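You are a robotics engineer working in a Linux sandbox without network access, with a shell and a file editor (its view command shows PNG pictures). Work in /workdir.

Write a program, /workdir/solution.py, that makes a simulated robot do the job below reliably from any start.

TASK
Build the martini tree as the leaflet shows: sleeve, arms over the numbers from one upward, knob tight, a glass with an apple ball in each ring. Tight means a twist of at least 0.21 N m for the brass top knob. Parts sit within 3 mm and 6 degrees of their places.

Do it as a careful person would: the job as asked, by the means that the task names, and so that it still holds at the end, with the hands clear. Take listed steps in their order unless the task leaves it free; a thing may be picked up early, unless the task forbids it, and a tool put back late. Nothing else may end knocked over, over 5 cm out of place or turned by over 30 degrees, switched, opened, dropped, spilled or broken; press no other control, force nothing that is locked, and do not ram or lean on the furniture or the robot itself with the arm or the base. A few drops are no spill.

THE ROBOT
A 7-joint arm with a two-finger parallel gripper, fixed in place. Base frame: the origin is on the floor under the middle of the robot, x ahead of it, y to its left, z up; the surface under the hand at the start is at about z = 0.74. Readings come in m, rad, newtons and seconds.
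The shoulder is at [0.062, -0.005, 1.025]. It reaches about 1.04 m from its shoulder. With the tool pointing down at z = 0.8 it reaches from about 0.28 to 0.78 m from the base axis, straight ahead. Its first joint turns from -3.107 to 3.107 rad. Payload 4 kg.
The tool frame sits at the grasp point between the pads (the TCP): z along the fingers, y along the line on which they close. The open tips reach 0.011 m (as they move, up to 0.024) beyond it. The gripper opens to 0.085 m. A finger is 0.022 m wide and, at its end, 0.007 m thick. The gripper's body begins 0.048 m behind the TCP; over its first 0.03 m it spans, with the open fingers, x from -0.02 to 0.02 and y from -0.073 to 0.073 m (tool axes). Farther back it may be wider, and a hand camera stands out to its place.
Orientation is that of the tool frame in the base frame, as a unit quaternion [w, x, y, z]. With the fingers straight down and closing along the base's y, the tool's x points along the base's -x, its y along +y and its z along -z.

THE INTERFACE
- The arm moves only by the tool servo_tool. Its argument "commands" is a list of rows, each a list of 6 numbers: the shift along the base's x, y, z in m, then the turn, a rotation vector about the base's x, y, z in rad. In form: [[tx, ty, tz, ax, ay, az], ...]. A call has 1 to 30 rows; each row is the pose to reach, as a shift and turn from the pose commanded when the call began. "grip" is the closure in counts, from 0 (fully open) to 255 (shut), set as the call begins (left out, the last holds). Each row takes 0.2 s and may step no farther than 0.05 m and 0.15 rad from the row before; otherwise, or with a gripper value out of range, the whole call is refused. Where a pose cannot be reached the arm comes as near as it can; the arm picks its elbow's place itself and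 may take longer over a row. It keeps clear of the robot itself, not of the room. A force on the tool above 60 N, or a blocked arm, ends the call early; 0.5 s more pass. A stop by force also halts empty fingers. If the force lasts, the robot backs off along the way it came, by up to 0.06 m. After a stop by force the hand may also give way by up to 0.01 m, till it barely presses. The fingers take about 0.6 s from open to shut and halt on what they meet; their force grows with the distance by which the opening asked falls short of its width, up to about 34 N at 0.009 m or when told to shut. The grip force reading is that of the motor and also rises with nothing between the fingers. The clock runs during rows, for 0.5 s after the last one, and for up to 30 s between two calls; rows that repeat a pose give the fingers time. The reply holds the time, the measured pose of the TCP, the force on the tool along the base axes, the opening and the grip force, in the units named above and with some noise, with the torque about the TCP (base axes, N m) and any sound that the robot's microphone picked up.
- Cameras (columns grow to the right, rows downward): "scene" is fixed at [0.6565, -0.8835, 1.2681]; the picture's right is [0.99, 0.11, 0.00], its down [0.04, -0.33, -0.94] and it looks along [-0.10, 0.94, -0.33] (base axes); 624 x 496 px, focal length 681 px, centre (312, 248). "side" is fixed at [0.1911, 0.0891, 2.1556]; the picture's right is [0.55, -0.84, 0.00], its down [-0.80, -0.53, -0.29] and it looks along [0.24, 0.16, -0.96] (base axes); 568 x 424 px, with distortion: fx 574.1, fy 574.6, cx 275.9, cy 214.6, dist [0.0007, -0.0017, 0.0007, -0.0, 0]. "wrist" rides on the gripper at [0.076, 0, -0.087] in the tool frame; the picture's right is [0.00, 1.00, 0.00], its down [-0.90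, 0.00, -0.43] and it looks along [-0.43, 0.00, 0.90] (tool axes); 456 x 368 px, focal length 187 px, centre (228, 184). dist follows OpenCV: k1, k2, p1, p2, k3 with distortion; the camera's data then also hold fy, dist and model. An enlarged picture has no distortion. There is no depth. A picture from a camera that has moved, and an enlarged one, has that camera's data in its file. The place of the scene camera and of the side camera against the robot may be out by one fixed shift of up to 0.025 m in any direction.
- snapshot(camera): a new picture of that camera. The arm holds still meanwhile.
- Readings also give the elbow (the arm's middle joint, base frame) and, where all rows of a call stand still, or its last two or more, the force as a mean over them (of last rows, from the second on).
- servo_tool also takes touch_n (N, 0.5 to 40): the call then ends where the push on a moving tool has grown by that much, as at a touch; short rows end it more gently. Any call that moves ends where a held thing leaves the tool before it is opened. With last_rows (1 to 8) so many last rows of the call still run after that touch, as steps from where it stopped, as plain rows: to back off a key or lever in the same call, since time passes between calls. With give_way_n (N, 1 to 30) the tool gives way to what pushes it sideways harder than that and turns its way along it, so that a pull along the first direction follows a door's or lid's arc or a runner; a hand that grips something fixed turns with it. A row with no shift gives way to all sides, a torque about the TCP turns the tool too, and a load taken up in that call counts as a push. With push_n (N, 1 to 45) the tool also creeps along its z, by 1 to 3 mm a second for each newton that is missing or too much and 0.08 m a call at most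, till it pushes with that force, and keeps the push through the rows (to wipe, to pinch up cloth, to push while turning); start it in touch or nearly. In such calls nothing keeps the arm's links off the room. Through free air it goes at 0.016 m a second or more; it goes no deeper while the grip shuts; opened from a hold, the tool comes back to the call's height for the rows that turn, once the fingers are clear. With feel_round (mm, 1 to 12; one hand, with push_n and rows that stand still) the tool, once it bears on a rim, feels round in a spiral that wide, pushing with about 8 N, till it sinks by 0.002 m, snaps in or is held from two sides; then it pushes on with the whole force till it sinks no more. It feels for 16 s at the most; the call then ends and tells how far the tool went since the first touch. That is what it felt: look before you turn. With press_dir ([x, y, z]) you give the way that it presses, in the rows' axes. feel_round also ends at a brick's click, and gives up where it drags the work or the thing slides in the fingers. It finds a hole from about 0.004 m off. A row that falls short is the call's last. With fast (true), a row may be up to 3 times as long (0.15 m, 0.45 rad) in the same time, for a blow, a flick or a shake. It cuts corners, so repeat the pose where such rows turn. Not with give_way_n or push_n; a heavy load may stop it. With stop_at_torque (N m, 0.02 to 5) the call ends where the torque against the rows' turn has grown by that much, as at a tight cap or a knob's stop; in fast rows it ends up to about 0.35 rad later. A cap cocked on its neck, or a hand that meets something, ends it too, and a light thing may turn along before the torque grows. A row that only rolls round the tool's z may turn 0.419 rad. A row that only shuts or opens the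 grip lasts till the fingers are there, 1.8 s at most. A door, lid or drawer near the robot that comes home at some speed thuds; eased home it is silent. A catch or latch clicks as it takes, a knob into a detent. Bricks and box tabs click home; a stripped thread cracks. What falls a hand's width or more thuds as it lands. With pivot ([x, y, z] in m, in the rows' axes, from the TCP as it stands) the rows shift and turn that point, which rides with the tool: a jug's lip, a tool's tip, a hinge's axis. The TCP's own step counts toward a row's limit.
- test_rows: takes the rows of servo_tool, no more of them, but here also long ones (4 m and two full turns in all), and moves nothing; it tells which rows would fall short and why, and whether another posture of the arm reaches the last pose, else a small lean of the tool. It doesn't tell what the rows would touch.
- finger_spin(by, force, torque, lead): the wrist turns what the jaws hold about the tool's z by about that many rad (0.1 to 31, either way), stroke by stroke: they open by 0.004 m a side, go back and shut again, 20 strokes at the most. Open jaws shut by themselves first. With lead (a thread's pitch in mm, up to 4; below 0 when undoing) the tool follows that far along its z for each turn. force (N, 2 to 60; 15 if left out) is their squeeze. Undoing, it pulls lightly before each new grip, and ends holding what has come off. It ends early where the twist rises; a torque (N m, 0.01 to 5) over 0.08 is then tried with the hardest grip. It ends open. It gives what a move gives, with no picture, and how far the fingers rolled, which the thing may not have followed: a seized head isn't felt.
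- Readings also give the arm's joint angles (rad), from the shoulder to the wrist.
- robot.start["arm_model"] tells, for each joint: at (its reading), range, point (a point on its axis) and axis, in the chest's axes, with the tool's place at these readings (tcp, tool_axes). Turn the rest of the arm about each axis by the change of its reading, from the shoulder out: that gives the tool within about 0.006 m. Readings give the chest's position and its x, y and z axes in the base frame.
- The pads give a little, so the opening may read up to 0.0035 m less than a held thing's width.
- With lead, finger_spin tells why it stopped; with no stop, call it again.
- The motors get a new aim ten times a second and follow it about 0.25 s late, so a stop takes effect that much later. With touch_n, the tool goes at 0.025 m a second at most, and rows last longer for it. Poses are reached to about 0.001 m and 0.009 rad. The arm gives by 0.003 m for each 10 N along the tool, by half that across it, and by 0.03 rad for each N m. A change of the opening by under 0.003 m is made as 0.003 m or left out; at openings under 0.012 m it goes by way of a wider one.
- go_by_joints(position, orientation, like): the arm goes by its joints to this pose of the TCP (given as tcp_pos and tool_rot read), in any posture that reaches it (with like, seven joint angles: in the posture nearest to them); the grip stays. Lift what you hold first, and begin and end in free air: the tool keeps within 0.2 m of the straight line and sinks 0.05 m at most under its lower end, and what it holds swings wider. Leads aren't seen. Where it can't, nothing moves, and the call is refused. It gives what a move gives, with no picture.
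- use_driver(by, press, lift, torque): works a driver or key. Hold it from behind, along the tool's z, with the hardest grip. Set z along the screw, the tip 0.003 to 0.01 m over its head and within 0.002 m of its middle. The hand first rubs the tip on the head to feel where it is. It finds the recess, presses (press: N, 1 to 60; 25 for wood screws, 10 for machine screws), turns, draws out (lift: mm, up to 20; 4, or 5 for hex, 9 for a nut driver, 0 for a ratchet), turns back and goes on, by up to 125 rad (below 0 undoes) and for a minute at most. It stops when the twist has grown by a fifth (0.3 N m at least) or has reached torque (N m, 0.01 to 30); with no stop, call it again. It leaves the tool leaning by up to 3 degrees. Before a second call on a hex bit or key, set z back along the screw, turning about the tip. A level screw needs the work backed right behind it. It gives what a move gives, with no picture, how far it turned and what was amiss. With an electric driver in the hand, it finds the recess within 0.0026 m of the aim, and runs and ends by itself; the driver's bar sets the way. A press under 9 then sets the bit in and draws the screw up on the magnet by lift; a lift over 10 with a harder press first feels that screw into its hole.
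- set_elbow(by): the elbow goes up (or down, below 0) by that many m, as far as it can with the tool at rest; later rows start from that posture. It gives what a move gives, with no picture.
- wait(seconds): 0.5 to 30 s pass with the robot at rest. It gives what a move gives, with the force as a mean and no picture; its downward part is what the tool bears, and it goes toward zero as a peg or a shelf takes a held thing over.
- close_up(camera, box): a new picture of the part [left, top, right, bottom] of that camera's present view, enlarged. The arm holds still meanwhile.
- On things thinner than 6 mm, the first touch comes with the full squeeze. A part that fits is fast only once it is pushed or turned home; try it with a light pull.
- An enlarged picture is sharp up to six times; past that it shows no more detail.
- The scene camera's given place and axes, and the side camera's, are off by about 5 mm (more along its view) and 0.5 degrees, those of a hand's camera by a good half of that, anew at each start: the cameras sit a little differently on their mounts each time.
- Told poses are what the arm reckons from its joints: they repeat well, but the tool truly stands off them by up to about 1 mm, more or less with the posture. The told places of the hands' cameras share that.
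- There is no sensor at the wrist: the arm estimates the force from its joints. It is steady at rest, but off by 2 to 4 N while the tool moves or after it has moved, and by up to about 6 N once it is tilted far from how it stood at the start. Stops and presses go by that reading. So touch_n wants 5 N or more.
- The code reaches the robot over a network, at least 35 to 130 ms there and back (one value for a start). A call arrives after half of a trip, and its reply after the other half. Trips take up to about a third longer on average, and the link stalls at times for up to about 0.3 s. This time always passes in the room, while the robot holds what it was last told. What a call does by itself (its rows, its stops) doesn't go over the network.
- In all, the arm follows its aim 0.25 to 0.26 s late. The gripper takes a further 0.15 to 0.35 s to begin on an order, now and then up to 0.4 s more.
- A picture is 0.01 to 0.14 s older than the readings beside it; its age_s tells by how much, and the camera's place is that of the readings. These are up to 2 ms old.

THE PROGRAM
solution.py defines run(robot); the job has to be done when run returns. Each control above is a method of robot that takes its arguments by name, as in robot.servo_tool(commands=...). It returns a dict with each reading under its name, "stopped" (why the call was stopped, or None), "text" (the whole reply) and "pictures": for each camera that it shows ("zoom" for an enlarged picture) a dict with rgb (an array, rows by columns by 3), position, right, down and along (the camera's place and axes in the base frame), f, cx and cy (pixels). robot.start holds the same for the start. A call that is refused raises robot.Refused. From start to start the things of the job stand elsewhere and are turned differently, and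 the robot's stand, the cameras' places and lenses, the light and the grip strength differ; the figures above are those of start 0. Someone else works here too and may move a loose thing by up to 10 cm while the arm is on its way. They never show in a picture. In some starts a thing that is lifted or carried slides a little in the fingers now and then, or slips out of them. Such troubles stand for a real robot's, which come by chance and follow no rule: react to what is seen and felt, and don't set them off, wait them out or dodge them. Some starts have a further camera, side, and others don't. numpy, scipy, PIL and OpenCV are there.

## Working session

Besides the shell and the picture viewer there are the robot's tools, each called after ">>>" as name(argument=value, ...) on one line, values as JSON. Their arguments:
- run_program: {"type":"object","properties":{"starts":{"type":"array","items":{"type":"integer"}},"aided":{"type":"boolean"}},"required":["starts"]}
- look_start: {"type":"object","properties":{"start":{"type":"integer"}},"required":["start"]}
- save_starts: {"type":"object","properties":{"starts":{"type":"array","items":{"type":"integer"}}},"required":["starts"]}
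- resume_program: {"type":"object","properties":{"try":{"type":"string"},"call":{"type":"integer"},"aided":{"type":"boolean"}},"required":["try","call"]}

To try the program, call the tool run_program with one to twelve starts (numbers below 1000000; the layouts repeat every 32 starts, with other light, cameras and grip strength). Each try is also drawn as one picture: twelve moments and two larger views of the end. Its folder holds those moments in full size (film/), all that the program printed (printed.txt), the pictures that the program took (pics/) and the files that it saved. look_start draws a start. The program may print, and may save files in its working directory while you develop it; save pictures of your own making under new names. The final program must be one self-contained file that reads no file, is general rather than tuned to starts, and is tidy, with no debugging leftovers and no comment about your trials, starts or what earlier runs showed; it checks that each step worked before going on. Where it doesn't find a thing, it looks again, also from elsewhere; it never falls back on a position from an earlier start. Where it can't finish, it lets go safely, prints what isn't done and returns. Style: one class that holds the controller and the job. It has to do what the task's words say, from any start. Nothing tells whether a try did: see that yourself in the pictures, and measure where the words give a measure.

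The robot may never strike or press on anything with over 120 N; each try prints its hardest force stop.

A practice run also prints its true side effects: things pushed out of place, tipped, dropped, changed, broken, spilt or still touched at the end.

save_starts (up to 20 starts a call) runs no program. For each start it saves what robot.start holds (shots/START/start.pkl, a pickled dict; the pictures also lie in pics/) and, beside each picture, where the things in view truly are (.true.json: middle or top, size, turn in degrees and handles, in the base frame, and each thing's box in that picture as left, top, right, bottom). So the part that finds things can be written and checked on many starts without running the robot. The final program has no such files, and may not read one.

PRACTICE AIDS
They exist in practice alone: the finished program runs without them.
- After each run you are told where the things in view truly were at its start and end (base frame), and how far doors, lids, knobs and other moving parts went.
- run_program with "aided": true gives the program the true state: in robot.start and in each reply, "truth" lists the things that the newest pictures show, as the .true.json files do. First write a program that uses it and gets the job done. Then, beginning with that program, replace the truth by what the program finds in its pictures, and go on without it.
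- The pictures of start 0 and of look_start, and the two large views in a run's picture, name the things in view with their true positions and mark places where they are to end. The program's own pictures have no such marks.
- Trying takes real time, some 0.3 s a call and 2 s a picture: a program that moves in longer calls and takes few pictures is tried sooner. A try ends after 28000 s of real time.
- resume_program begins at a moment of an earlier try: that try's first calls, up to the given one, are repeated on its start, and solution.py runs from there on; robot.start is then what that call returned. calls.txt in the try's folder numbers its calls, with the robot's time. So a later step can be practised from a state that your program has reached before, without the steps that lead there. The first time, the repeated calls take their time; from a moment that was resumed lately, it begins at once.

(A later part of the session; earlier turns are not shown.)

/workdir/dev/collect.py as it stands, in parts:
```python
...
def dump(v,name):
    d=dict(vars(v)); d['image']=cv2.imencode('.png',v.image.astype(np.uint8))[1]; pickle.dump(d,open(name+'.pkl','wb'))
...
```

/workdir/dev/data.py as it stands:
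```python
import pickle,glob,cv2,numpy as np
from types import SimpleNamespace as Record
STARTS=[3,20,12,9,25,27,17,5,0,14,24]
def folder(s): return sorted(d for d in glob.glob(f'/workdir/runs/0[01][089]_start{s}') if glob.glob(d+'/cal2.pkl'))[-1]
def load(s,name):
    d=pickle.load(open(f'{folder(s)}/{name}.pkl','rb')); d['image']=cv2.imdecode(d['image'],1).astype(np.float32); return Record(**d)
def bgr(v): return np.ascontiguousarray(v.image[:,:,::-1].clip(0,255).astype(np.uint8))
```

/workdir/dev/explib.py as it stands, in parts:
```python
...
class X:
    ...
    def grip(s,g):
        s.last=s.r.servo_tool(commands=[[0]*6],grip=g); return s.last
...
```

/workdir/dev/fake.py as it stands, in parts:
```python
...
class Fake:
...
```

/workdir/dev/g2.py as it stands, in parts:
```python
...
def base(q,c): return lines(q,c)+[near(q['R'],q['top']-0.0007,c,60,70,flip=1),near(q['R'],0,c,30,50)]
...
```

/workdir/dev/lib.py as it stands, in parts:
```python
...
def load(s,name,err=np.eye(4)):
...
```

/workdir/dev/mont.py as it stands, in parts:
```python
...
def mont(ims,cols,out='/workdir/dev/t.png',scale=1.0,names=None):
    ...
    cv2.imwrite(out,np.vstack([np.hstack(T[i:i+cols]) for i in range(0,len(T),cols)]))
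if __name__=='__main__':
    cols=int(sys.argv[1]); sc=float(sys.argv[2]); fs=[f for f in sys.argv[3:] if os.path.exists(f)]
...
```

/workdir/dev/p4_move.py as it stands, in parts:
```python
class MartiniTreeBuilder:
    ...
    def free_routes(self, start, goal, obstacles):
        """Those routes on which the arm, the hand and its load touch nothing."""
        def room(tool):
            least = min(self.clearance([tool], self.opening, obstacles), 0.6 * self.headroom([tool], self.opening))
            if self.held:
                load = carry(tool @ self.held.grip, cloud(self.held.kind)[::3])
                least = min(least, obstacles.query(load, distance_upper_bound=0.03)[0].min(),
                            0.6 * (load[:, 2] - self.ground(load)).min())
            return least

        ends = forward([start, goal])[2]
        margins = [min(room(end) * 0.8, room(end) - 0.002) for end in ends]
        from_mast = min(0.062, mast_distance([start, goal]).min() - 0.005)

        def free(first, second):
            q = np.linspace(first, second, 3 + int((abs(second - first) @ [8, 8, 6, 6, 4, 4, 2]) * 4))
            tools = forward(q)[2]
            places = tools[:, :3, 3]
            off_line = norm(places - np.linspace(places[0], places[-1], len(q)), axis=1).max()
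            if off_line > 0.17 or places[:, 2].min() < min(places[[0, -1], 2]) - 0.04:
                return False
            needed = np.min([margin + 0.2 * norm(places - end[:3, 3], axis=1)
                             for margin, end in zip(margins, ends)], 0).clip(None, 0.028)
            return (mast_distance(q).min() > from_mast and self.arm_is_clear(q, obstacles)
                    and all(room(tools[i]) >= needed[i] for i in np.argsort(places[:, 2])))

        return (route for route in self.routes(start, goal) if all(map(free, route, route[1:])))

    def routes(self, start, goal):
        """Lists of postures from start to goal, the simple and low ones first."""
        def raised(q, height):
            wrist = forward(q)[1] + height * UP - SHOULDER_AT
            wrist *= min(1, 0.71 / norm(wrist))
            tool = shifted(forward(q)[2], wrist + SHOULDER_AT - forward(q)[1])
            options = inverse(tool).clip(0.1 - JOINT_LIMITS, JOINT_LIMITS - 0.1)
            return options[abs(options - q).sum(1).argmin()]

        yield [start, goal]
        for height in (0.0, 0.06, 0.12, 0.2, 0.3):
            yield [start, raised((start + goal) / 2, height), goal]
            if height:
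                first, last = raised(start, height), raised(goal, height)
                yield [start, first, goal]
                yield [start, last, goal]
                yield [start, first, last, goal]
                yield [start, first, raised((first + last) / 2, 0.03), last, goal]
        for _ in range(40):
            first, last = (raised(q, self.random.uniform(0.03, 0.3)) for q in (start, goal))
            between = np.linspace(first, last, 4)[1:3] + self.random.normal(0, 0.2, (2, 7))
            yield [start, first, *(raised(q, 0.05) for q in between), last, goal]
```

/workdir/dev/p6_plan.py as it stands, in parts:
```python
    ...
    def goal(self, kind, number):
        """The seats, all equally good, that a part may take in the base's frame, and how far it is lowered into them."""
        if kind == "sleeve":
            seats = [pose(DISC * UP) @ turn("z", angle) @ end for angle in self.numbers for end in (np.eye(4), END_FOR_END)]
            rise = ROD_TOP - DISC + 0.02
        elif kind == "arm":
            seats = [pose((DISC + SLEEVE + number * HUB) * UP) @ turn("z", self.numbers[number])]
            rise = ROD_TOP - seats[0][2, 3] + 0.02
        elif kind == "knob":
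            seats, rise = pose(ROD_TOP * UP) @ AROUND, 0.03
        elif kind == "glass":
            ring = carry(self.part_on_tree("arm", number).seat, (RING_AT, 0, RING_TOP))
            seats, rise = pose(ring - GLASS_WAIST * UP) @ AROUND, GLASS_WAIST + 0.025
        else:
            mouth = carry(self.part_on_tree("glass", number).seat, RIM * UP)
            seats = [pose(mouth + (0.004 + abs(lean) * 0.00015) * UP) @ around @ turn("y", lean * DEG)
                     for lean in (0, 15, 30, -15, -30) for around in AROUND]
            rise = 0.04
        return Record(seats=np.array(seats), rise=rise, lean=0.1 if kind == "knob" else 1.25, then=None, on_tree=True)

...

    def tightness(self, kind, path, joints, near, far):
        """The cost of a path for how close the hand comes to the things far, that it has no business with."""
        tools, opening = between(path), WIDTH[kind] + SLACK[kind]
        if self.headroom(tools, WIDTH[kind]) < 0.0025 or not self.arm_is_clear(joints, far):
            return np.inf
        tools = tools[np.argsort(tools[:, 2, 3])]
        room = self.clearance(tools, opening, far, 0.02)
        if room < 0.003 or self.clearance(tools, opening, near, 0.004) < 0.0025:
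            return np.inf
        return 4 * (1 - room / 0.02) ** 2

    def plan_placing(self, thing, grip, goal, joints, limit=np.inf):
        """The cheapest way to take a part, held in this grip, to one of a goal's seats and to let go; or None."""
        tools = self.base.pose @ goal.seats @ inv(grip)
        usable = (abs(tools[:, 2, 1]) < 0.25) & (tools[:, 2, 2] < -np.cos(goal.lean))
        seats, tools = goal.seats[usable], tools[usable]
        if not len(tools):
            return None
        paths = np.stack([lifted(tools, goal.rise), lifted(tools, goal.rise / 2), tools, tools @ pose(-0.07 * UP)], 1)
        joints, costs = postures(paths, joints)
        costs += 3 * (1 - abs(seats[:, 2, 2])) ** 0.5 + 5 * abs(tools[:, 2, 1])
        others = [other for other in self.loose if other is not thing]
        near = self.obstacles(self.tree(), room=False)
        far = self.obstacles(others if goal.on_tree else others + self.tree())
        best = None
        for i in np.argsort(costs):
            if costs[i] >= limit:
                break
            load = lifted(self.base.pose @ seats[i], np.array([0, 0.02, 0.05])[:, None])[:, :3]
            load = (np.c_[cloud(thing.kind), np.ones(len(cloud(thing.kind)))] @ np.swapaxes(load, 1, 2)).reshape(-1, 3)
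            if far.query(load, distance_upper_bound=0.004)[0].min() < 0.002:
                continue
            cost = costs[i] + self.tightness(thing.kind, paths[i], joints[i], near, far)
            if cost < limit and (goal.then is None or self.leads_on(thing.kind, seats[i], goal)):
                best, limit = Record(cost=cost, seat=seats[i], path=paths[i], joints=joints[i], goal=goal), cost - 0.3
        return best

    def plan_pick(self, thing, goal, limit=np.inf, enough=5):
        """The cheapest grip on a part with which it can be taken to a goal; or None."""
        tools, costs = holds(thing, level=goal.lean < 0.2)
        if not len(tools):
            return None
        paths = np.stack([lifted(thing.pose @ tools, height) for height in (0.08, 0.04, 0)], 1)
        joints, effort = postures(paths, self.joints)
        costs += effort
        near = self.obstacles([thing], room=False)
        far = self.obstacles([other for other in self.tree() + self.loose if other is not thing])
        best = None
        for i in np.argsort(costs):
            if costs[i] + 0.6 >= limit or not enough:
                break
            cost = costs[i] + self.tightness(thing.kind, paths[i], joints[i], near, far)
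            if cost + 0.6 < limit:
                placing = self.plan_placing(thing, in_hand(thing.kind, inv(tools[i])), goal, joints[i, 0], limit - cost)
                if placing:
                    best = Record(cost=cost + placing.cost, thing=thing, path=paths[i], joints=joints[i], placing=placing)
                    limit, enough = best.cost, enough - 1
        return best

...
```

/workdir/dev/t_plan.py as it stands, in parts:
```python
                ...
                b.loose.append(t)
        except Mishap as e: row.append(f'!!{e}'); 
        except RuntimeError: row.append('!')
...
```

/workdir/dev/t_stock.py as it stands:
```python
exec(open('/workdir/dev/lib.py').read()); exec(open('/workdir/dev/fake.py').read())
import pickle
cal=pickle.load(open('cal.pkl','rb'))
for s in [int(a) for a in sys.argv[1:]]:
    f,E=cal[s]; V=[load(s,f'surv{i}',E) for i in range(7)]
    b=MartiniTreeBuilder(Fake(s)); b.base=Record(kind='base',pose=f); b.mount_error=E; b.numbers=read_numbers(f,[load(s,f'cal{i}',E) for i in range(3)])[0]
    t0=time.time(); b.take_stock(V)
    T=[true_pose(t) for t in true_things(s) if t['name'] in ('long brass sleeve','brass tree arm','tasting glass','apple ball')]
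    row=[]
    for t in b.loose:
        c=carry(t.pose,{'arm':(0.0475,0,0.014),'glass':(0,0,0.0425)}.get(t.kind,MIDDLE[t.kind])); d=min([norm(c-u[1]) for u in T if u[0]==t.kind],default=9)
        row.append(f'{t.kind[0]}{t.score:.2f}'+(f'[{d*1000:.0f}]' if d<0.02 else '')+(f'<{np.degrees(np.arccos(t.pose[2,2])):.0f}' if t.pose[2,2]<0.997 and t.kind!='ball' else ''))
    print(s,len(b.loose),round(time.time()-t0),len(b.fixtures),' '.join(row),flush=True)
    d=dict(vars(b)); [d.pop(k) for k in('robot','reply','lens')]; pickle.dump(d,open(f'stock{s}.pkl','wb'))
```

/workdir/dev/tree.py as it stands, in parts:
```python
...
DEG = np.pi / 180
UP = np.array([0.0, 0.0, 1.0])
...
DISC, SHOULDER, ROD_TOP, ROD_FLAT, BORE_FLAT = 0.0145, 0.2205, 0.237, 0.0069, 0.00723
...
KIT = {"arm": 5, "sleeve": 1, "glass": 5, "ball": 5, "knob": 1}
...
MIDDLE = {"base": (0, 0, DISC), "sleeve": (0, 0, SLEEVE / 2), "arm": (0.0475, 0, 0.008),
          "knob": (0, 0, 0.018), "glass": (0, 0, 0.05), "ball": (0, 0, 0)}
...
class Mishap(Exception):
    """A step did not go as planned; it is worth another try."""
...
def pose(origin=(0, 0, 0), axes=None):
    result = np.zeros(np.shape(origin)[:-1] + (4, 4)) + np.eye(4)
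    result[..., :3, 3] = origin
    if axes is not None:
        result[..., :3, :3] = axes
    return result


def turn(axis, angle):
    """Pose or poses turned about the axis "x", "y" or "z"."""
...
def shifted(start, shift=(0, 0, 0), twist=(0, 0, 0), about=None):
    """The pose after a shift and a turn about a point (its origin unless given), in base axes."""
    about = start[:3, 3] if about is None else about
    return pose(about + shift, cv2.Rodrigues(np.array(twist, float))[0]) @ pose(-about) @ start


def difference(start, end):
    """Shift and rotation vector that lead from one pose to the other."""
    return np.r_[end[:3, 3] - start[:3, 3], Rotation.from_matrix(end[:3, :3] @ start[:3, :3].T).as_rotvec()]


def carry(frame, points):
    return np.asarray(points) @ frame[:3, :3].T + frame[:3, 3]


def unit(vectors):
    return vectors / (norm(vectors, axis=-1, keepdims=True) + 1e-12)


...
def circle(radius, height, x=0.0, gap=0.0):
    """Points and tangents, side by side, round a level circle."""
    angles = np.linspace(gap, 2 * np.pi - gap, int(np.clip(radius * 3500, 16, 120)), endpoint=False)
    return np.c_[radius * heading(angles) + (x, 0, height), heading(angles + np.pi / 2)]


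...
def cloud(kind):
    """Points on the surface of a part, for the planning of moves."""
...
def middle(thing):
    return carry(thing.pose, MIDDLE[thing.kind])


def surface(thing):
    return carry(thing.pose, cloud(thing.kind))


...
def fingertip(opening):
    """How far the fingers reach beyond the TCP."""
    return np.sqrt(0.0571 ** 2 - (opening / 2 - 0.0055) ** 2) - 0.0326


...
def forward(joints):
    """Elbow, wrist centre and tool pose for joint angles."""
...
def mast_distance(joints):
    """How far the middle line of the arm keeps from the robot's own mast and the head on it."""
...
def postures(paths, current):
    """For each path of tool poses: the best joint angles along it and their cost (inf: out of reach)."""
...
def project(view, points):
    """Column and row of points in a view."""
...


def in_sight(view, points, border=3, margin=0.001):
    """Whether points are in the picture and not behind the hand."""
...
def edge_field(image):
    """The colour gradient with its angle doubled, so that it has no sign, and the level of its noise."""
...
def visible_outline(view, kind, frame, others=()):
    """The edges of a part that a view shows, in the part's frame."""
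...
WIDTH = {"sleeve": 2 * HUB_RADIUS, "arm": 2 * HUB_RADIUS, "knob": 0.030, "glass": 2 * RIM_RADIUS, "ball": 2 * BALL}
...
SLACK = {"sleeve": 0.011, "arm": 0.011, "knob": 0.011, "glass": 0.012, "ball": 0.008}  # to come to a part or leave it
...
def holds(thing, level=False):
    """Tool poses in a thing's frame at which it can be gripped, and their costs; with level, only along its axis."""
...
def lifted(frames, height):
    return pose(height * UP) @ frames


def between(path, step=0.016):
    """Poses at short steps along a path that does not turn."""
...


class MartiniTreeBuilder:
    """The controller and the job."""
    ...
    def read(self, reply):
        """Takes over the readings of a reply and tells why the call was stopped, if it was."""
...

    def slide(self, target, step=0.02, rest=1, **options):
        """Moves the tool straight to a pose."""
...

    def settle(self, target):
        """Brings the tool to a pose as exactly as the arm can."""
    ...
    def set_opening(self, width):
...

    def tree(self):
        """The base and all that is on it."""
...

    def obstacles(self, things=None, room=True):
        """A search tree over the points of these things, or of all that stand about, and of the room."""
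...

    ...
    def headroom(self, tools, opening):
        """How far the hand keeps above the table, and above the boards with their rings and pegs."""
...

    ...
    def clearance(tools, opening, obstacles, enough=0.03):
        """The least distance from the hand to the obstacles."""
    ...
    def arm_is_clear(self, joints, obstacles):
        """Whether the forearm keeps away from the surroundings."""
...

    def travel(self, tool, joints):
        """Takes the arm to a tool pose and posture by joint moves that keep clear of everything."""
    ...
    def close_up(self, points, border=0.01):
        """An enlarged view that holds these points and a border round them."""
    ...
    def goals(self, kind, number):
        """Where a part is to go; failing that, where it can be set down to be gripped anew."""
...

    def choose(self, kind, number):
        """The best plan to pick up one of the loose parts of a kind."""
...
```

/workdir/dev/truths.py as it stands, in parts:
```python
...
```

```bash
cd /workdir/dev; cat > t_dbg.py <<'E'
exec(open('/workdir/dev/lib.py').read()); exec(open('/workdir/dev/fake.py').read())
import pickle
for s,kind in ((3,'glass'),(27,'glass'),(14,'glass'),(12,'knob')):
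    b=MartiniTreeBuilder(Fake(s)); vars(b).update(pickle.load(open(f'stock{s}.pkl','rb'))); b.robot.q=b.joints
    t=[t for t in b.loose if t.kind==kind and t.pose[2,2]<0.5][0]; print(s,middle(t),t.pose[:3,2])
    tools,costs=holds(t); paths=np.stack([lifted(t.pose @ tools, height) for height in (0.08, 0.04, 0)], 1); J,e=postures(paths,b.joints)
    near=b.obstacles([t],room=False); far=b.obstacles([o for o in b.tree()+b.loose if o is not t]); fx=b.obstacles([])
    for i in np.argsort(costs)[:12]:
        T=between(paths[i]); o=WIDTH[kind]+SLACK[kind]; g=inv(tools[i])
        print(round(np.degrees(np.arctan2(g[0,2],-g[2,2]))),paths[i,0,2,1:3],costs[i].round(1),e[i].round(1),'head',(b.headroom(T,WIDTH[kind])*1000).round(1),b.arm_is_clear(J[i],far),'far',round(b.clearance(T,o,far)*1000,1),'fix',round(b.clearance(T,o,fx)*1000,1),'near',round(b.clearance(T,o,near)*1000,1))
E
python t_dbg.py
```

```text
3 [0.65 0.28 0.76] [-0.12  0.99  0.08]
15 [ 0.   -0.33] 0.1 inf head -30.0 False far 0.0 fix 0.0 near 6.0
30 [ 0.   -0.56] 0.3 inf head 4.9 False far 0.0 fix 0.0 near 6.0
45 [ 0.   -0.76] 0.6 inf head 14.0 False far 0.0 fix 0.0 near 6.0
-15 [-0.   -0.33] 0.6 inf head 9.3 False far 0.0 fix 0.0 near 6.0
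60 [ 0.  -0.9] 1.2 inf head 15.3 True far 0.0 fix 0.0 near 6.0
-30 [-0.   -0.56] 1.2 inf head 13.6 False far 0.0 fix 0.0 near 6.0
15 [-0.26 -0.32] 1.4 inf head -31.8 False far 0.0 fix 0.0 near 2.4
15 [ 0.26 -0.32] 1.4 inf head -31.8 False far 0.0 fix 0.0 near 2.5
30 [-0.26 -0.55] 1.6 inf head 1.8 False far 0.0 fix 0.0 near 2.8
30 [ 0.26 -0.55] 1.6 inf head 1.8 False far 0.0 fix 0.0 near 2.8
-45 [-0.   -0.76] 1.8 inf head 14.0 False far 0.0 fix 0.0 near 6.0
45 [-0.26 -0.73] 1.9 inf head 5.2 False far 0.0 fix 0.0 near 3.3
27 [ 0.85 -0.05  0.77] [ 0.28 -0.95  0.12]
15 [-0.   -0.37] 0.1 inf head -22.6 True far 0.0 fix 0.0 near 6.0
30 [-0.  -0.6] 0.3 inf head 12.6 True far 0.0 fix 0.0 near 6.0
45 [-0.   -0.79] 0.6 inf head 16.1 True far 30.0 fix 30.0 near 6.0
-15 [-0.   -0.37] 0.6 inf head 15.9 True far 0.0 fix 0.0 near 6.0
60 [-0.   -0.92] 1.2 inf head 17.5 True far 30.0 fix 30.0 near 6.0
-30 [-0.  -0.6] 1.2 inf head 15.6 True far 0.0 fix 0.0 near 6.0
15 [ 0.26 -0.36] 1.4 inf head -24.5 True far 0.0 fix 0.0 near 2.7
15 [-0.26 -0.36] 1.4 inf head -24.5 True far 0.0 fix 0.0 near 2.8
30 [ 0.26 -0.58] 1.6 inf head 6.8 True far 0.0 fix 0.0 near 3.1
30 [-0.26 -0.58] 1.6 inf head 6.8 True far 2.1 fix 2.1 near 3.0
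-45 [-0.   -0.79] 1.8 inf head 16.1 True far 30.0 fix 30.0 near 6.0
45 [ 0.26 -0.76] 1.9 inf head 7.3 True far 29.8 fix 29.8 near 3.4
14 [0.82 0.01 0.76] [ 0.87 -0.47  0.13]
15 [ 0.   -0.38] 0.1 inf head -21.1 True far 11.2 fix 11.2 near 6.0
30 [ 0.   -0.61] 0.3 inf head 14.3 True far 30.0 fix 30.0 near 6.0
45 [ 0.   -0.79] 0.6 inf head 16.1 True far 30.0 fix 30.0 near 6.0
-15 [-0.   -0.38] 0.6 inf head 15.9 True far 11.2 fix 11.2 near 6.0
60 [ 0.   -0.92] 1.2 inf head 17.5 True far 30.0 fix 30.0 near 6.0
-30 [-0.   -0.61] 1.2 inf head 15.5 True far 30.0 fix 30.0 near 6.0
15 [-0.26 -0.37] 1.4 inf head -22.9 True far 2.3 fix 2.3 near 2.7
15 [ 0.26 -0.37] 1.4 inf head -22.9 True far 20.2 fix 20.2 near 2.7
30 [-0.26 -0.59] 1.6 inf head 6.7 True far 26.9 fix 26.9 near 3.1
30 [ 0.26 -0.59] 1.6 inf head 6.7 True far 30.0 fix 30.0 near 3.1
-45 [-0.   -0.79] 1.8 inf head 16.1 True far 30.0 fix 30.0 near 6.0
45 [-0.26 -0.77] 1.9 inf head 7.3 True far 30.0 fix 30.0 near 3.4
12 [0.33 0.46 0.76] [-0.07 -0.57 -0.82]
90 [ 0.   -0.57] 1.5 1.1 head -6.4 True far 0.0 fix 30.0 near 5.5
90 [ 0.   -0.57] 1.8 1.1 head -3.5 True far 0.0 fix 30.0 near 5.5
120 [ 0.  -0.9] 2.0 0.9 head 0.7 True far 0.0 fix 30.0 near 5.5
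90 [-0.15 -0.55] 2.2 inf head -10.7 True far 0.0 fix 30.0 near 3.5
90 [ 0.15 -0.55] 2.2 0.4 head -10.7 True far 0.0 fix 30.0 near 3.5
120 [ 0.  -0.9] 2.3 0.9 head 5.2 True far 0.0 fix 30.0 near 5.5
90 [-0.15 -0.55] 2.5 inf head -8.0 True far 0.0 fix 30.0 near 4.1
90 [ 0.15 -0.55] 2.5 0.4 head -8.0 True far 0.0 fix 30.0 near 4.1
120 [-0.15 -0.89] 2.7 0.8 head -2.7 True far 0.0 fix 30.0 near 3.6
120 [ 0.15 -0.89] 2.7 0.4 head -2.7 True far 0.0 fix 30.0 near 3.7
90 [-0.28 -0.49] 2.9 inf head -18.8 True far 0.0 fix 30.0 near 1.7
90 [ 0.28 -0.49] 2.9 0.3 head -18.8 True far 0.0 fix 30.0 near 1.7
```

```bash
cd /workdir/dev; cat > p3_grip.py <<'E'


# ------------------------------------------------------------------------------------------- grips

# Where a part may be held: height on its axis, width there, depth behind the fingertips, and cost.
HOLDS = {"sleeve": [(0.052, 0.028, 0.009, 0), (0.052, 0.028, 0.0045, 0.3), (0.035, 0.028, 0.0045, 0.8)],
         "arm": [(0.0235, 0.028, 0.009, 0)],
         "knob": [(0.022, 0.030, 0.009, 0), (0.022, 0.030, 0.004, 0.3), (0.006, 0.024, 0.004, 1.5)],
         "glass": [(RIM, 0.056, 0.008, 0)],
         "ball": [(0, 0.022, 0.0035, 0)]}
# The cost of leaning the tool from that axis by so many degrees; above zero the camera comes towards the axis.
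LEANS = {"sleeve": {-72: 2.5, -48: 1.5, -36: 1.5, 0: 2.5, 36: 1, 48: 0, 60: 0.2, 72: 1, 84: 2.5},
         "arm": {-60: 2.5, -36: 1.5, -24: 1.5, 0: 0.6, 36: 0, 48: 0.1, 60: 0.6, 72: 2.5},
         "knob": {-72: 2, -48: 1, 0: 0, 48: 0.5, 72: 2},
         "glass": {-60: 2.5, 0: 0, 24: 0.2, 48: 0.6, 60: 1.2, 84: 2.5},
         "ball": {-48: 2.4, 0: 0, 48: 2}}
SQUEEZE = {"sleeve": OPEN, "arm": OPEN, "knob": OPEN, "glass": 0.004, "ball": 0.002}  # asked for, under the width
SLACK = {"sleeve": 0.011, "arm": 0.011, "knob": 0.011, "glass": 0.012, "ball": 0.008}  # to come to a part or leave it
AROUND = turn("z", np.arange(24) * 15 * DEG)
END_FOR_END = pose(SLEEVE * UP) @ turn("x", np.pi)


def holds(thing, leans):
    """The tool poses in a thing's frame at which it can be gripped from above, with widths and costs."""
    tools, widths, costs = [], [], []
    for frame in (np.eye(4), END_FOR_END) if thing.kind == "sleeve" else (np.eye(4),):
        upward = (thing.pose @ frame)[2]
        around = frame @ turn("z", np.arctan2(upward[1], upward[0])) @ AROUND
        for (height, width, depth, cost), lean in product(HOLDS[thing.kind], leans):
            tools.extend(around @ pose(height * UP) @ turn("y", lean * DEG) @ POINT_DOWN @ pose((depth - fingertip(width)) * UP))
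            widths += [width] * len(around)
            costs += [cost + np.interp(lean, *zip(*LEANS[thing.kind].items()))] * len(around)
    sideways, downward = (thing.pose @ tools)[:, 2, 1:3].T
    usable = (abs(sideways) < 0.6) & (downward < -0.3)
    return np.array(tools)[usable], np.array(widths)[usable], (costs + 4 * abs(sideways))[usable]


def in_hand(kind, grip):
    """The pose of a part in the tool frame; a ball has no turn of its own and takes that of the hand."""
    return pose(grip[:3, 3], POINT_DOWN[:3, :3]) if kind == "ball" else grip


def lifted(frames, height):
    return pose(height * UP) @ frames


def drawn_off(tools, distance):
    """Tool poses moved upward as steeply as they can without going towards either finger."""
    closing = tools[..., :3, 1]
    return pose(distance * unit(UP - closing * closing[..., 2:])) @ tools


def between(path, step=0.016):
    """Poses at short steps along a path that does not turn."""
    return np.concatenate([np.linspace(start, end, 2 + int(norm(end - start) / step)) for start, end in zip(path, path[1:])])
E
python - <<'E'
s=open('/workdir/dev/p6_plan.py').read()
s=s.replace("def tightness(self, kind, path, joints, near, far):","def tightness(self, kind, width, path, joints, near, far):")
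s=s.replace("WIDTH[kind] + SLACK[kind]","width + SLACK[kind]").replace("self.headroom(tools, WIDTH[kind])","self.headroom(tools, width)")
s=s.replace("def plan_placing(self, thing, grip, goal,","def plan_placing(self, thing, grip, width, goal,")
s=s.replace("cost = costs[i] + self.tightness(thing.kind, paths[i], joints[i], near, far)\n            if cost < limit and","cost = costs[i] + self.tightness(thing.kind, width, paths[i], joints[i], near, far)\n            if cost < limit and")
s=s.replace("self.tightness(thing.kind, paths[i],","self.tightness(thing.kind, widths[i], paths[i],")
s=s.replace("tools, costs = holds(thing, level=goal.lean < 0.2)","tools, widths, costs = holds(thing, np.arange(-168, 181, 12) if goal.lean > 0.2 else [0])")
s=s.replace("lifted(thing.pose @ tools, height) for height in (0.08","drawn_off(thing.pose @ tools, height) for height in (0.08")
s=s.replace("placing = self.plan_placing(thing, in_hand(thing.kind, inv(tools[i])), goal, joints[i, 0], limit - cost)","grip = in_hand(thing.kind, inv(tools[i]))\n                placing = self.plan_placing(thing, grip, widths[i], goal, joints[i, 0], limit - cost)")
s=s.replace("thing=thing, path=paths[i], joints=joints[i], placing=placing)","thing=thing, width=widths[i], path=paths[i], joints=joints[i],\n                                  placing=placing)")
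s=s.replace("@ around @ turn(\"y\", lean * DEG)\n                     for lean in (0, 15, 30, -15, -30)","@ around @ turn(\"y\", lean * DEG)\n                     for lean in (0, 15, 30, -15, -30)")
open('/workdir/dev/p6_plan.py','w').write(s)
s=open('/workdir/dev/t_plan.py').read().replace("WIDTH[kind]","p.width")
s=s.replace("except Mishap as e: row.append(f'!!{e}'); ","except Mishap as e: row.append(f'!!{e}'); pickle.dump((dict((k,v) for k,v in vars(b).items() if k!='robot'),p),open(f'/tmp/fail{s}.pkl','wb')); break")
open('/workdir/dev/t_plan.py','w').write(s)
E
export OMP_NUM_THREADS=1; timeout 550 python t_plan.py 3 20 12 9 25 & sleep 1; timeout 550 python t_plan.py 27 17 5 0 14 24 > /tmp/o2; wait; cat /tmp/o2
```

```text
3 13 154 s0.7(48) a0.8(48) a0.7(36) a1.0(24) a0.5(24) a0.5(36) k1.6(48)P k0.6(-0) g0.3(-0) g0.5(12) g0.1(-0) g0.5(24) g7.6(120)P !!found no free route
20 5 30 s0.3(48) a0.7(48) a1.2(36) a1.4(24) !!found no free route
12 3 39 s1.0(60) a0.4(48) a0.6(36) a0.4(36) !!found no free route
9 6 49 s1.1(48) a0.9(48) a0.6(36) a0.9(24) !!found no free route
25 4 116 s1.6(48) a1.1(48) a0.6(36) a0.6(36) a0.2(36) a1.0(36) !!found no knob that can be gripped
27 11 183 s1.2(48) a0.3(48) a0.5(36) a0.6(36) a0.6(36) a0.5(36) k1.2(48)P k0.6(-0) g0.3(-0) g0.6(24) g0.2(-0) g0.4(12) g6.8(96)P g2.1(36) b0.3(-0) !!found no free route
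17 7 55 s1.6(60) a1.2(48) a0.7(36) a1.4(24) !!found no free route
5 8 37 s0.5(48) a0.7(48) a1.1(36) a1.0(24) !!found no free route
0 11 213 s0.3(48) a1.2(48) a0.9(36) a1.0(24) a0.3(36) a0.7(36) k0.8(-0) g0.3(-0) g0.5(-0) g0.3(12) g0.3(12) g0.6(24) b0.3(-0) b0.1(-0) b0.7(-0) b0.3(-0) b0.3(-0)
14 15 248 s0.8(48) a1.5(48) a0.7(36) a1.0(24) a0.3(36) a1.6(24) k1.0(-0) g0.4(-0) g0.1(-0) g0.2(-0) g1.0(36) g6.0(108)P g3.4(48) b0.3(-0) b0.4(-0) b0.5(-0) b0.3(-0) b0.2(-0)
24 8 65 s6.1(72)P s1.6(60) a0.7(48) a0.5(36) a1.4(24) !!found no free route
```

```bash
cd /workdir/dev; cat > t_dbg.py <<'E'
exec(open('/workdir/dev/lib.py').read()); exec(open('/workdir/dev/fake.py').read())
import pickle
for s in map(int,sys.argv[1:]):
    b=MartiniTreeBuilder(Fake(s)); d,p=pickle.load(open(f'/tmp/fail{s}.pkl','rb')); vars(b).update(d)
    q=p.placing if b.held else p; goal=q.joints[0]; ob=b.obstacles()
    print(s,bool(b.held),b.joints,goal,b.opening)
    for Q in (b.joints,goal):
        T=forward(Q)[2]; print('  ',T[:3,3],b.clearance([T],b.opening,ob),b.headroom([T],b.opening),b.arm_is_clear(Q,ob),mast_distance(Q))
E
python t_dbg.py 3 20 12 9 27
```

```text
3 False [ 0.39  0.46  0.    1.48 -0.38  0.94  1.01] [ 0.2   1.28 -0.    0.44 -0.62  1.63  1.46] 0.068117
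   [0.55 0.3  1.  ] 0.014504435378759267 0.24473053693923785 True 0.17859172079472516
   [0.67 0.31 0.85] 0.027355586200145384 0.0836977895020492 True 0.18633307652783934
20 False [ 0.73  0.94 -0.    0.88 -0.52  1.68  2.18] [ 1.48  1.01 -0.    0.89 -0.34  1.5   2.25] 0.03914599999999999
   [0.37 0.48 0.95] 0.025417341993425435 0.18108604497460234 True 0.18633307652783934
   [0.01 0.59 0.87] 0.03 0.08937139749213097 True 0.11512428870245961
12 False [ 0.48  0.76  0.    1.25 -0.64  1.33  1.99] [ 1.07  0.95  0.    1.14 -0.5   1.46  2.35] 0.03914599999999999
   [0.46 0.41 0.95] 0.025435695899443365 0.1807128098883728 True 0.18633307652783934
   [0.17 0.52 0.86] 0.03 0.08836318015330635 True 0.16187307286584554
9 False [ 0.46  0.63 -0.    1.52 -0.73  1.07  1.88] [ 1.45  0.67  0.    1.62  0.56  0.72 -1.45] 0.03914599999999999
   [0.45 0.4  0.94] 0.02559831645830999 0.17941297519425736 True 0.18633307652783934
   [0.24 0.54 0.86] 0.03 0.08804133159106686 True 0.11112838521984464
27 True [-0.1   0.8   0.    1.27  0.01  1.07 -1.36] [ 0.56  0.89  0.    0.9  -0.    1.35 -0.77] 0.02216299999999999
   [ 0.64 -0.06  0.86] 0.03 0.08631832807601514 True 0.18633307652783934
   [0.6  0.34 0.91] 0.011807220989036263 0.146136894457084 True 0.18633307652783934
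```

```bash
cd /workdir/dev; python - <<'E'
s=open('p4_move.py').read()
s=s.replace("        def free(first, second):","        def free(first, second, growth, most):")
s=s.replace("margin + 0.2 * norm(places","margin + growth * norm(places").replace(".clip(None, 0.028)",".clip(None, most)")
s=s.replace('''        return (route for route in self.routes(start, goal) if all(map(free, route, route[1:])))
''','''        for strictness, tries in (((0.2, 0.028), 0), ((0.05, 0.016), 20), ((0.02, 0.008), 60)):
            for route in self.routes(start, goal, tries):
                if all(free(*leg, *strictness) for leg in zip(route, route[1:])):
                    yield route
''')
s=s.replace("def routes(self, start, goal):","def routes(self, start, goal, tries):").replace("        for _ in range(40):","        for _ in range(tries):")
s=s.replace("the simple and low ones first.","the simple and low ones first, and at last some random tries.")
open('p4_move.py','w').write(s)
E
export OMP_NUM_THREADS=1; timeout 550 python t_plan.py 3 20 12 9 25 & sleep 1; timeout 550 python t_plan.py 27 17 5 0 14 24 > /tmp/o2; wait; cat /tmp/o2
```

```text
3 17 235 s0.7(48) a0.8(48) a0.7(36) a1.0(24) a0.5(24) a0.5(36) k1.6(48)P k0.6(-0) g0.3(-0) g0.5(12) g0.1(-0) g0.5(24) g7.6(120)P g3.5(60) b0.3(-0) b0.3(-0) b0.2(-0) b0.2(-0) b0.2(-0)
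20 14 249 s0.3(48) a0.7(48) a1.2(36) a1.4(24) a1.0(36) a2.1(24) k0.8(-0) g0.5(-0) g0.2(-0) g0.6(-0) g0.2(-0) g6.2(108)P g2.1(60) b0.6(-0) b0.3(-0) b0.5(-0) b0.4(-0) b0.7(-0)
12 32 260 s1.0(60) a0.4(48) a0.6(36) a0.4(36) a0.6(36) a0.6(24) k10.8(-120)P k5.5(108)P[14s] k1.3(48)P k1.0(-0) g0.2(-0) g0.6(-0) g0.1(-0) g0.5(-0) g5.6(-96)P g3.0(60) b0.4(-0) b0.4(-0) b0.2(-0) b0.5(-0) b0.9(-0)
9 19 282 s1.1(48) a0.9(48) a0.6(36) a0.9(24) a0.9(24) a1.0(36) k0.6(-0) g0.4(-0) g0.2(-0) g0.4(12) g2.2(48) g6.0(-120)P g3.1(36) b0.4(-0) b0.2(-0) b0.3(-0) b0.2(-0) b0.8(-0)
25 4 113 s1.6(48) a1.1(48) a0.6(36) a0.6(36) a0.2(36) a1.0(36) !!found no knob that can be gripped
27 11 231 s1.2(48) a0.3(48) a0.5(36) a0.6(36) a0.6(36) a0.5(36) k1.2(48)P k0.6(-0) g0.3(-0) g0.6(24) g0.2(-0) g0.4(12) g6.8(96)P g2.1(36) b0.3(-0) b0.2(-0) b0.2(-0) b0.4(-0) b0.7(-0)
17 16 274 s1.6(60) a1.2(48) a0.7(36) a1.4(24) a0.9(36) a1.7(24) k1.8(-0) g0.3(-0) g0.2(-0) g0.3(-0) g0.5(24) g5.9(-108)P g2.8(48) b0.2(-0) b0.5(-0) b0.3(-0) b0.2(-0) b0.2(-0)
5 16 212 s0.5(48) a0.7(48) a1.1(36) a1.0(24) a0.7(24) a2.1(24) k0.6(-0) g0.4(-0) g0.1(-0) g0.7(-0) g0.2(-0) g0.4(12) b0.3(-0) b0.3(-0) b0.8(-0) b0.4(-0) b0.6(-0)
0 12 212 s0.3(48) a1.2(48) a0.9(36) a1.0(24) a0.3(36) a0.7(36) k0.8(-0) g0.3(-0) g0.5(-0) g0.3(12) g0.3(12) g0.6(24) b0.3(-0) b0.1(-0) b0.7(-0) b0.3(-0) b0.3(-0)
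14 14 244 s0.8(48) a1.5(48) a0.7(36) a1.0(24) a0.3(36) a1.6(24) k1.0(-0) g0.4(-0) g0.1(-0) g0.2(-0) g1.0(36) g6.0(108)P g2.8(48) b0.3(-0) b0.4(-0) b0.5(-0) b0.3(-0) b0.2(-0)
24 19 191 s6.1(72)P s1.6(60) a0.7(48) a0.5(36) a1.4(24) a1.3(24) a1.3(36) k1.0(-0) g0.4(-0) g0.2(-0) g0.5(-0) g0.6(-0) g7.7(-132)P !!found no free route
```

```bash
cd /workdir/dev; head -12 ../runs/009_start20/calls.txt; tail -3 ../runs/009_start20/calls.txt; cat ../runs/009_start20/printed.txt | head -20; cat > p7_job.py <<'E'

    # ----------------------------------------------------------------------------------- handling

    def pick(self, plan):
        """Takes up a loose part, looking at it on the way down, and sees how it lies in the hand."""
        thing, target = plan.thing, plan.path[-1]
        self.travel(plan.path[0], plan.joints[0])
        self.set_opening(plan.width + SLACK[thing.kind])
        self.check_around(thing)
        for height in (0.025, 0):
            before = thing.pose
            if not self.measure(thing, [self.close_up(surface(thing))], (0.002, 0.002, 0.0007), 0.03):
                raise Mishap(f"the {thing.kind} is not where it was")
            pinch = carry(inv(before) @ target, fingertip(plan.width) * UP)[2] * UP
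            target = shifted(target, carry(thing.pose, pinch) - carry(before, pinch),
                             np.cross(before[:3, 2], thing.pose[:3, 2]), carry(before, pinch))
            if self.slide(drawn_off(target, height), **({} if height else {"touch_n": 8})):
                raise Mishap(f"the hand met something on its way to the {thing.kind}")
        self.settle(target)
        self.set_opening(plan.width - SQUEEZE[thing.kind])
        thing.grip, thing.width = in_hand(thing.kind, inv(self.tool) @ thing.pose), plan.width
        self.loose = [other for other in self.loose if other is not thing]
        self.held = thing
        if abs(self.opening + 0.0015 - plan.width) > 0.004:
            self.let_go(drawn_off(self.tool, 0.06))
            raise Mishap(f"the fingers did not close on the {thing.kind}")
        if self.slide(drawn_off(self.tool, 0.08), step=0.012):
            raise Mishap(f"lifting the {thing.kind} was stopped")
        self.look_at_hand(turns=6 if thing.kind == "sleeve" else 1)

    def check_around(self, thing):
        """Makes sure that what stood round a part is still in its place."""
        near = [other for other in self.loose if other is not thing and norm(middle(other) - middle(thing)) < 0.12]
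        view = self.close_up(np.vstack([surface(other) for other in near + [thing]]))
        for other in near:
            if in_sight(view, surface(other)[::8]).mean() > 0.9:
                self.measure(Record(**vars(other)), [view])

    def look_at_hand(self, view=None, turns=1):
        """Measures how the held part lies in the hand."""
        thing = self.held
        view = view or self.close_up(carry(self.tool @ thing.grip, cloud(thing.kind)), 0.006)
        tries = []
        for angle in np.arange(turns) * 72 * DEG / turns:
            thing.pose = self.tool @ thing.grip @ turn("z", angle)
            if self.measure(thing, [view], 0.002, 0.08):
                tries.append((thing.score, thing.pose))
        if not tries:
            raise Mishap(f"the {thing.kind} is not in the hand as it was")
        thing.score, thing.pose = max(tries, key=lambda tried: tried[0])
        thing.grip = in_hand(thing.kind, inv(self.tool) @ thing.pose)

    def look_at_base(self, *views):
        if not self.measure(self.base, views, (0.002, 0.002, 0.0007), (0.002, 0.002, 0.02)):
            raise Mishap("the base is not where it was")

    def let_go(self, retreat):
        thing, self.held = self.held, None
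        thing.pose = self.tool @ thing.grip
        self.set_opening(thing.width + SLACK[thing.kind])
        self.slide(retreat, step=0.012)
        return thing

    def lower(self, seat, height, force=6):
        """Lowers the held part to a height over its seat; tells how far over the seat it has come to stand."""
        self.slide(lifted(self.base.pose @ seat, height) @ inv(self.held.grip), step=0.01, touch_n=force)
        return (self.tool @ self.held.grip - self.base.pose @ seat)[2, 3]

    def stack(self, plan):
        """Guides the held sleeve or arm down the rod."""
        seat = plan.seat
        bottom = carry(seat, cloud(self.held.kind))[:, 2].min()
        self.look_at_hand()
        self.look_at_base(self.close_up(surface(self.base)))
        for height in (0.012, 0.004):
            self.settle(lifted(self.base.pose @ seat, ROD_TOP - bottom + height) @ inv(self.held.grip))
            top = carry(self.base.pose, np.array([SHOULDER - 0.02, ROD_TOP + 0.035])[:, None] * UP)
            view = self.close_up(top, 0.02)
            self.look_at_hand(view)
            self.look_at_base(view)
        self.settle(lifted(self.base.pose @ seat, SHOULDER - bottom + 0.004) @ inv(self.held.grip))
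        if self.lower(seat, SHOULDER - bottom - 0.012) > SHOULDER - bottom - 0.005:
            raise Mishap("stuck at the shoulder")
        if self.lower(seat, -0.001, 10) > 0.002:
            raise Mishap("stuck on the rod")
        return self.let_go(self.tool @ pose(-0.07 * UP))

    def mount(self, kind, number):
        while True:
            if not self.held:
                self.pick(self.choose(kind, number))
            held = self.held
            plans = (self.plan_placing(held, held.grip, held.width, goal, self.joints) for goal in self.goals(kind, number))
            plan = next(filter(None, plans), None)
            if plan is None:
                raise Mishap(f"found no place for the {kind}")
            self.travel(plan.path[0], plan.joints[0])
            if plan.goal.on_tree:
                thing = {"sleeve": self.stack, "arm": self.stack}[kind](plan)
                thing.seat, thing.number = plan.seat, number
                self.mounted.append(thing)
                self.tree()
                self.measure(thing, [self.close_up(surface(thing))])
                return
            self.look_at_hand()
            self.lower(plan.seat, -0.001)
            self.loose.append(self.let_go(self.tool @ pose(-0.07 * UP)))

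    def steps(self):
        yield "the base", self.find_base
        yield "the survey", self.survey
        for kind in ("sleeve", "arm"):
            for number in range(KIT[kind]):
                yield f"{kind} {number + 1}", partial(self.mount, kind, number)

    def build(self):
        for name, step in self.steps():
            step()


def run(robot):
    MartiniTreeBuilder(robot).build()
E
cat > dbg.py <<'E'


# ======================================================================================== DEBUG ONLY
import os, pickle, time, traceback, json
np.set_printoptions(precision=1, suppress=True, linewidth=200)


class Proxy:
    def __init__(self, robot, count):
        self._r, self.n, self.start, self.Refused, self.log = robot, count, robot.start, robot.Refused, None

    def __getattr__(self, name):
        def call(**k):
            self.n += 1
            try:
                r = getattr(self._r, name)(**k)
            except self.Refused as e:
                self.log(f'  {name} REFUSED {str(e)[:200]}'); raise
            if name not in ('close_up', 'snapshot', 'wait'):
                extra = {a: b for a, b in k.items() if a not in ('commands', 'position', 'orientation', 'like')}
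                last = np.array(k['commands'][-1]) * 1000 if 'commands' in k else ''
                self.log(f"  {name} {last} {extra} -> p{np.array(r['tcp_pos']) * 1000} F{np.array(r['ft_force'])} T{np.array(r['torque']) * 100} w{r['gripper_width'] * 1000:.1f}/{r['grip_force']:.0f}"
                         + (f" STOP {r['stopped']}" if r['stopped'] else ''))
                told = [l for l in r['text'].splitlines() if l.strip() and l.split(':')[0].strip() not in
                        ('clock', 'tcp_pos', 'tool_rot', 'ft_force', 'torque', 'gripper_width', 'grip_force', 'joint angles', 'elbow', 'chest position', 'chest axes', 'mean force')]
                if told: self.log('     TEXT ' + ' | '.join(told)[:500])
            return r
        return call


class Debug(MartiniTreeBuilder):
    SKIP = ('robot', 'file', 't0')

    def __init__(self, robot, resume=None):
        self.file, self.t0, self.shots, self.done = open('log.txt', 'w'), time.time(), 0, 0
        proxy = Proxy(robot, 0); proxy.log = self.log
        if resume:
            state = pickle.load(open(resume, 'rb')); proxy.n = state.pop('calls'); vars(self).update(state)
            self.robot = proxy; self.read(robot.start)
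        else:
            super().__init__(proxy)

    def log(self, text):
        self.file.write(f"{self.robot.n:4d} {self.reply['clock']:6.1f} {text}\n"); self.file.flush()

    def checkpoint(self, name=''):
        state = {k: v for k, v in vars(self).items() if k not in self.SKIP}; state['calls'] = self.robot.n
        state['lens'] = {**self.lens, 'rgb': np.zeros((368, 456, 0))}; state['reply'] = {k: v for k, v in self.reply.items() if k != 'pictures'}
        pickle.dump(state, open(f'ck{self.robot.n}.pkl', 'wb')); self.log(f'CHECKPOINT ck{self.robot.n} {name} real {time.time() - self.t0:.0f} cpu {time.process_time():.0f}')

    def dump(self, view, name, **more):
        d = {k: v for k, v in vars(view).items() if k not in ('edges', 'planes')}
        d['image'] = cv2.imencode('.jpg', view.image.clip(0, 255).astype(np.uint8), [cv2.IMWRITE_JPEG_QUALITY, 97, cv2.IMWRITE_JPEG_SAMPLING_FACTOR, cv2.IMWRITE_JPEG_SAMPLING_FACTOR_444])[1]
        pickle.dump({**d, **more}, open(name + '.pkl', 'wb'))

    def measure(self, thing, views, *a, **k):
        before = thing.pose.copy()
        ok = super().measure(thing, views, *a, **k)
        self.shots += 1
        d = difference(before, thing.pose)
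        self.log(f"SEE {self.shots} {thing.kind}{'(held)' if thing is self.held else ''} {thing.score:.2f} {'' if ok else 'NOT THERE'} d{(carry(thing.pose, MIDDLE[thing.kind] if thing.kind != 'arm' else (0, 0, 0)) - carry(before, MIDDLE[thing.kind] if thing.kind != 'arm' else (0, 0, 0))) * 1000} r{d[3:] / DEG} at{thing.pose[:3, 3] * 1000} tilt {np.degrees(np.arccos(min(1, thing.pose[2, 2]))):.1f}")
        others = [(o.kind, o.pose) for o in self.tree() + self.loose + [self.held] if o and o is not thing]
        self.dump(views[-1], f'see{self.shots:03d}', kind=thing.kind, before=before, after=thing.pose, score=thing.score, others=others, args=(a, k))
        return ok

    def take_stock(self, views):
        for i, v in enumerate(views): self.dump(v, f'surv{self.robot.n}_{i}')
        super().take_stock(views)
        self.log('STOCK ' + ' '.join(f'{t.kind[0]}{t.score:.2f}{(middle(t) * 1000).round()}<{np.degrees(np.arccos(min(1, t.pose[2, 2]))):.0f}' for t in self.loose))

    def study_base(self, frame):
        ok = super().study_base(frame)
        self.log(f'CALIBRATED {ok} {difference(np.eye(4), self.mount_error) * 1000} base {self.base.pose[:3, 3] * 1000 if ok else 0}')
        return ok

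    def pick(self, plan):
        g = inv(plan.path[-1]) @ plan.thing.pose
        self.log(f"PICK {plan.thing.kind} at {middle(plan.thing) * 1000} cost {plan.cost:.1f} lean {np.degrees(np.arctan2(g[0, 2], -g[2, 2])):.0f} {'' if plan.placing.goal.on_tree else 'to park'}")
        super().pick(plan); self.checkpoint('picked')

    def steps(self):
        for i, (name, step) in enumerate(super().steps()):
            if i >= self.done:
                self.log(f'STEP {name}')
                yield name, step
                self.done = i + 1; self.checkpoint(name)
                if name == CONFIG.get('until'): return


def run(robot):
    builder = Debug(robot, CONFIG.get('resume'))
    try:
        exec(CONFIG.get('code', 'builder.build()'), globals() | {'builder': builder, 'b': builder})
    except Exception:
        builder.log(traceback.format_exc()); print(traceback.format_exc()[-300:])
    print(f'real {time.time() - builder.t0:.0f} cpu {time.process_time():.0f} calls {builder.robot.n}')
E
cat > make.py <<'E'
#!/usr/bin/env python3
# make.py final | make.py [until=NAME] [resume=runs/X/ckN.pkl] [code=FILE]
import sys,glob,os
src=''.join(open(f).read() for f in sorted(glob.glob('/workdir/dev/p[0-9]_*.py')))
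if sys.argv[1:]!=['final']:
    cfg=dict(a.split('=',1) for a in sys.argv[1:])
    if 'resume' in cfg: cfg['resume']=os.path.abspath(os.path.join('/workdir',cfg['resume']))
    if 'code' in cfg: cfg['code']=open(cfg['code']).read()
    src+=open('/workdir/dev/dbg.py').read()+f'\nCONFIG = {cfg!r}\n'
compile(src,'solution.py','exec'); open('/workdir/solution.py','w').write(src)
E
cat > see.py <<'E'
#!/usr/bin/env python3
# see.py RUN n n n ... : montage of measure overlays (red: fitted)
exec(open('/workdir/dev/lib.py').read())
import pickle
def seen(run,n):
    d=pickle.load(open(glob.glob(f'/workdir/runs/{run}*/'+(f'see{int(n):03d}' if str(n).isdigit() else n)+'.pkl')[0],'rb')); d['image']=cv2.imdecode(d['image'],1).astype(np.float32); v=Record(**d); v.edges,v.noise=edge_field(v.image); v.planes=None
    v.others=[Record(kind=k,pose=p) for k,p in getattr(v,'others',[])]; return v
def overlay(v,frame=None,scale=1.0,kind=None,label=''):
    im=cv2.resize(bgr(v),None,fx=scale,fy=scale,interpolation=cv2.INTER_CUBIC); frame=v.after if frame is None else frame
    e=visible_outline(v,kind or v.kind,frame,v.others)
    for u in project(v,carry(frame,e[:,:3])): cv2.circle(im,(int(((u[0]+.5)*scale-.5)*8),int(((u[1]+.5)*scale-.5)*8)),8,(0,0,255),-1,cv2.LINE_AA,3)
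    cv2.putText(im,label,(4,16),0,0.5,(255,0,0),1); return im
if __name__=='__main__':
    run=sys.argv[1]; ns=[]
    for a in sys.argv[2:]: ns+=list(range(int(a.split('-')[0]),int(a.split('-')[-1])+1))
    cols=4 if len(ns)>6 else 3 if len(ns)>2 else 2; sc={4:1.0,3:1.35,2:2.0}[cols]
    mont([overlay(v,scale=sc,label=f'{n} {v.kind} {v.score:.2f}') for n in ns for v in [seen(run,n)]],cols)
E
python make.py "until=arm 1"
```

```text
1 2.2 s servo_tool
2 5.7 s go_by_joints
3 8.9 s go_by_joints
4 9.0 s close_up
5 9.1 s close_up
6 9.2 s close_up
7 9.2 s close_up
8 13.5 s go_by_joints
9 13.6 s close_up
10 13.7 s close_up
11 13.7 s close_up
12 13.8 s close_up
82 101.2 s go_by_joints
83 102.3 s wait
84 102.3 s close_up
71
```

>>> run_program(starts=[0])

```text
start 0: the program ran to its end; ended at 129 s after 89 calls; force stops 0; side effects: mt base is still touched; picture: runs/010_start0/film.png
truly, at the start (base frame, m): martini tree base middle [0.484, 0.395, 0.858], turned -18.0 degrees; long brass sleeve middle [0.357, 0.507, 0.783], turned -107.0 degrees; brass tree arm middle [0.197, 0.457, 0.762], turned 142.0 degrees; tasting glass middle [0.725, 0.288, 0.79], turned -49.0 degrees; apple ball middle [0.625, 0.02, 0.759], turned 128.0 degrees; brass tree arm middle [0.235, 0.506, 0.762], turned 142.0 degrees; tasting glass middle [0.662, 0.232, 0.79], turned -49.0 degrees; apple ball middle [0.669, 0.098, 0.762], turned 29.0 degrees; brass tree arm middle [0.273, 0.555, 0.762], turned 142.0 degrees; tasting glass middle [0.598, 0.176, 0.79], turned -49.0 degrees; apple ball middle [0.524, 0.148, 0.759], turned 39.0 degrees; brass tree arm middle [0.312, 0.604, 0.762], turned 142.0 degrees; tasting glass middle [0.825, 0.225, 0.79], turned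 10.0 degrees; apple ball middle [0.567, 0.112, 0.759], turned -59.0 degrees; brass tree arm middle [0.343, 0.674, 0.762], turned 151.0 degrees; tasting glass middle [0.721, 0.164, 0.79], turned -49.0 degrees
truly, at the end (base frame, m): martini tree base middle [0.441, 0.329, 0.858], turned -21.0 degrees; long brass sleeve middle [0.357, 0.507, 0.783], turned -107.0 degrees; brass tree arm middle [0.197, 0.457, 0.762], turned 142.0 degrees; tasting glass middle [0.725, 0.288, 0.79], turned -49.0 degrees; apple ball middle [0.625, 0.02, 0.759], turned 128.0 degrees; brass tree arm middle [0.235, 0.506, 0.762], turned 142.0 degrees; tasting glass middle [0.662, 0.232, 0.79], turned -49.0 degrees; apple ball middle [0.669, 0.098, 0.762], turned 29.0 degrees; brass tree arm middle [0.273, 0.555, 0.762], turned 142.0 degrees; tasting glass middle [0.598, 0.176, 0.79], turned -49.0 degrees; apple ball middle [0.524, 0.148, 0.759], turned 39.0 degrees; brass tree arm middle [0.312, 0.604, 0.762], turned 142.0 degrees; tasting glass middle [0.825, 0.225, 0.79], turned 10.0 degrees; apple ball middle [0.567, 0.112, 0.759], turned -59.0 degrees; brass tree arm middle [0.343, 0.674, 0.762], turned 151.0 degrees; tasting glass middle [0.721, 0.164, 0.79], turned -49.0 degrees
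^^
  File "solution.py", line 1485, in pick
    super().pick(plan); self.checkpoint('picked')
    ~~~~~~~~~~~~^^^^^^
  File "solution.py", line 1302, in pick
    raise Mishap(f"the hand met something on its way to the {thing.kind}")
<run_path>.Mishap: the hand met something on its way to the sleeve

real 115 cpu 37 calls 89
```

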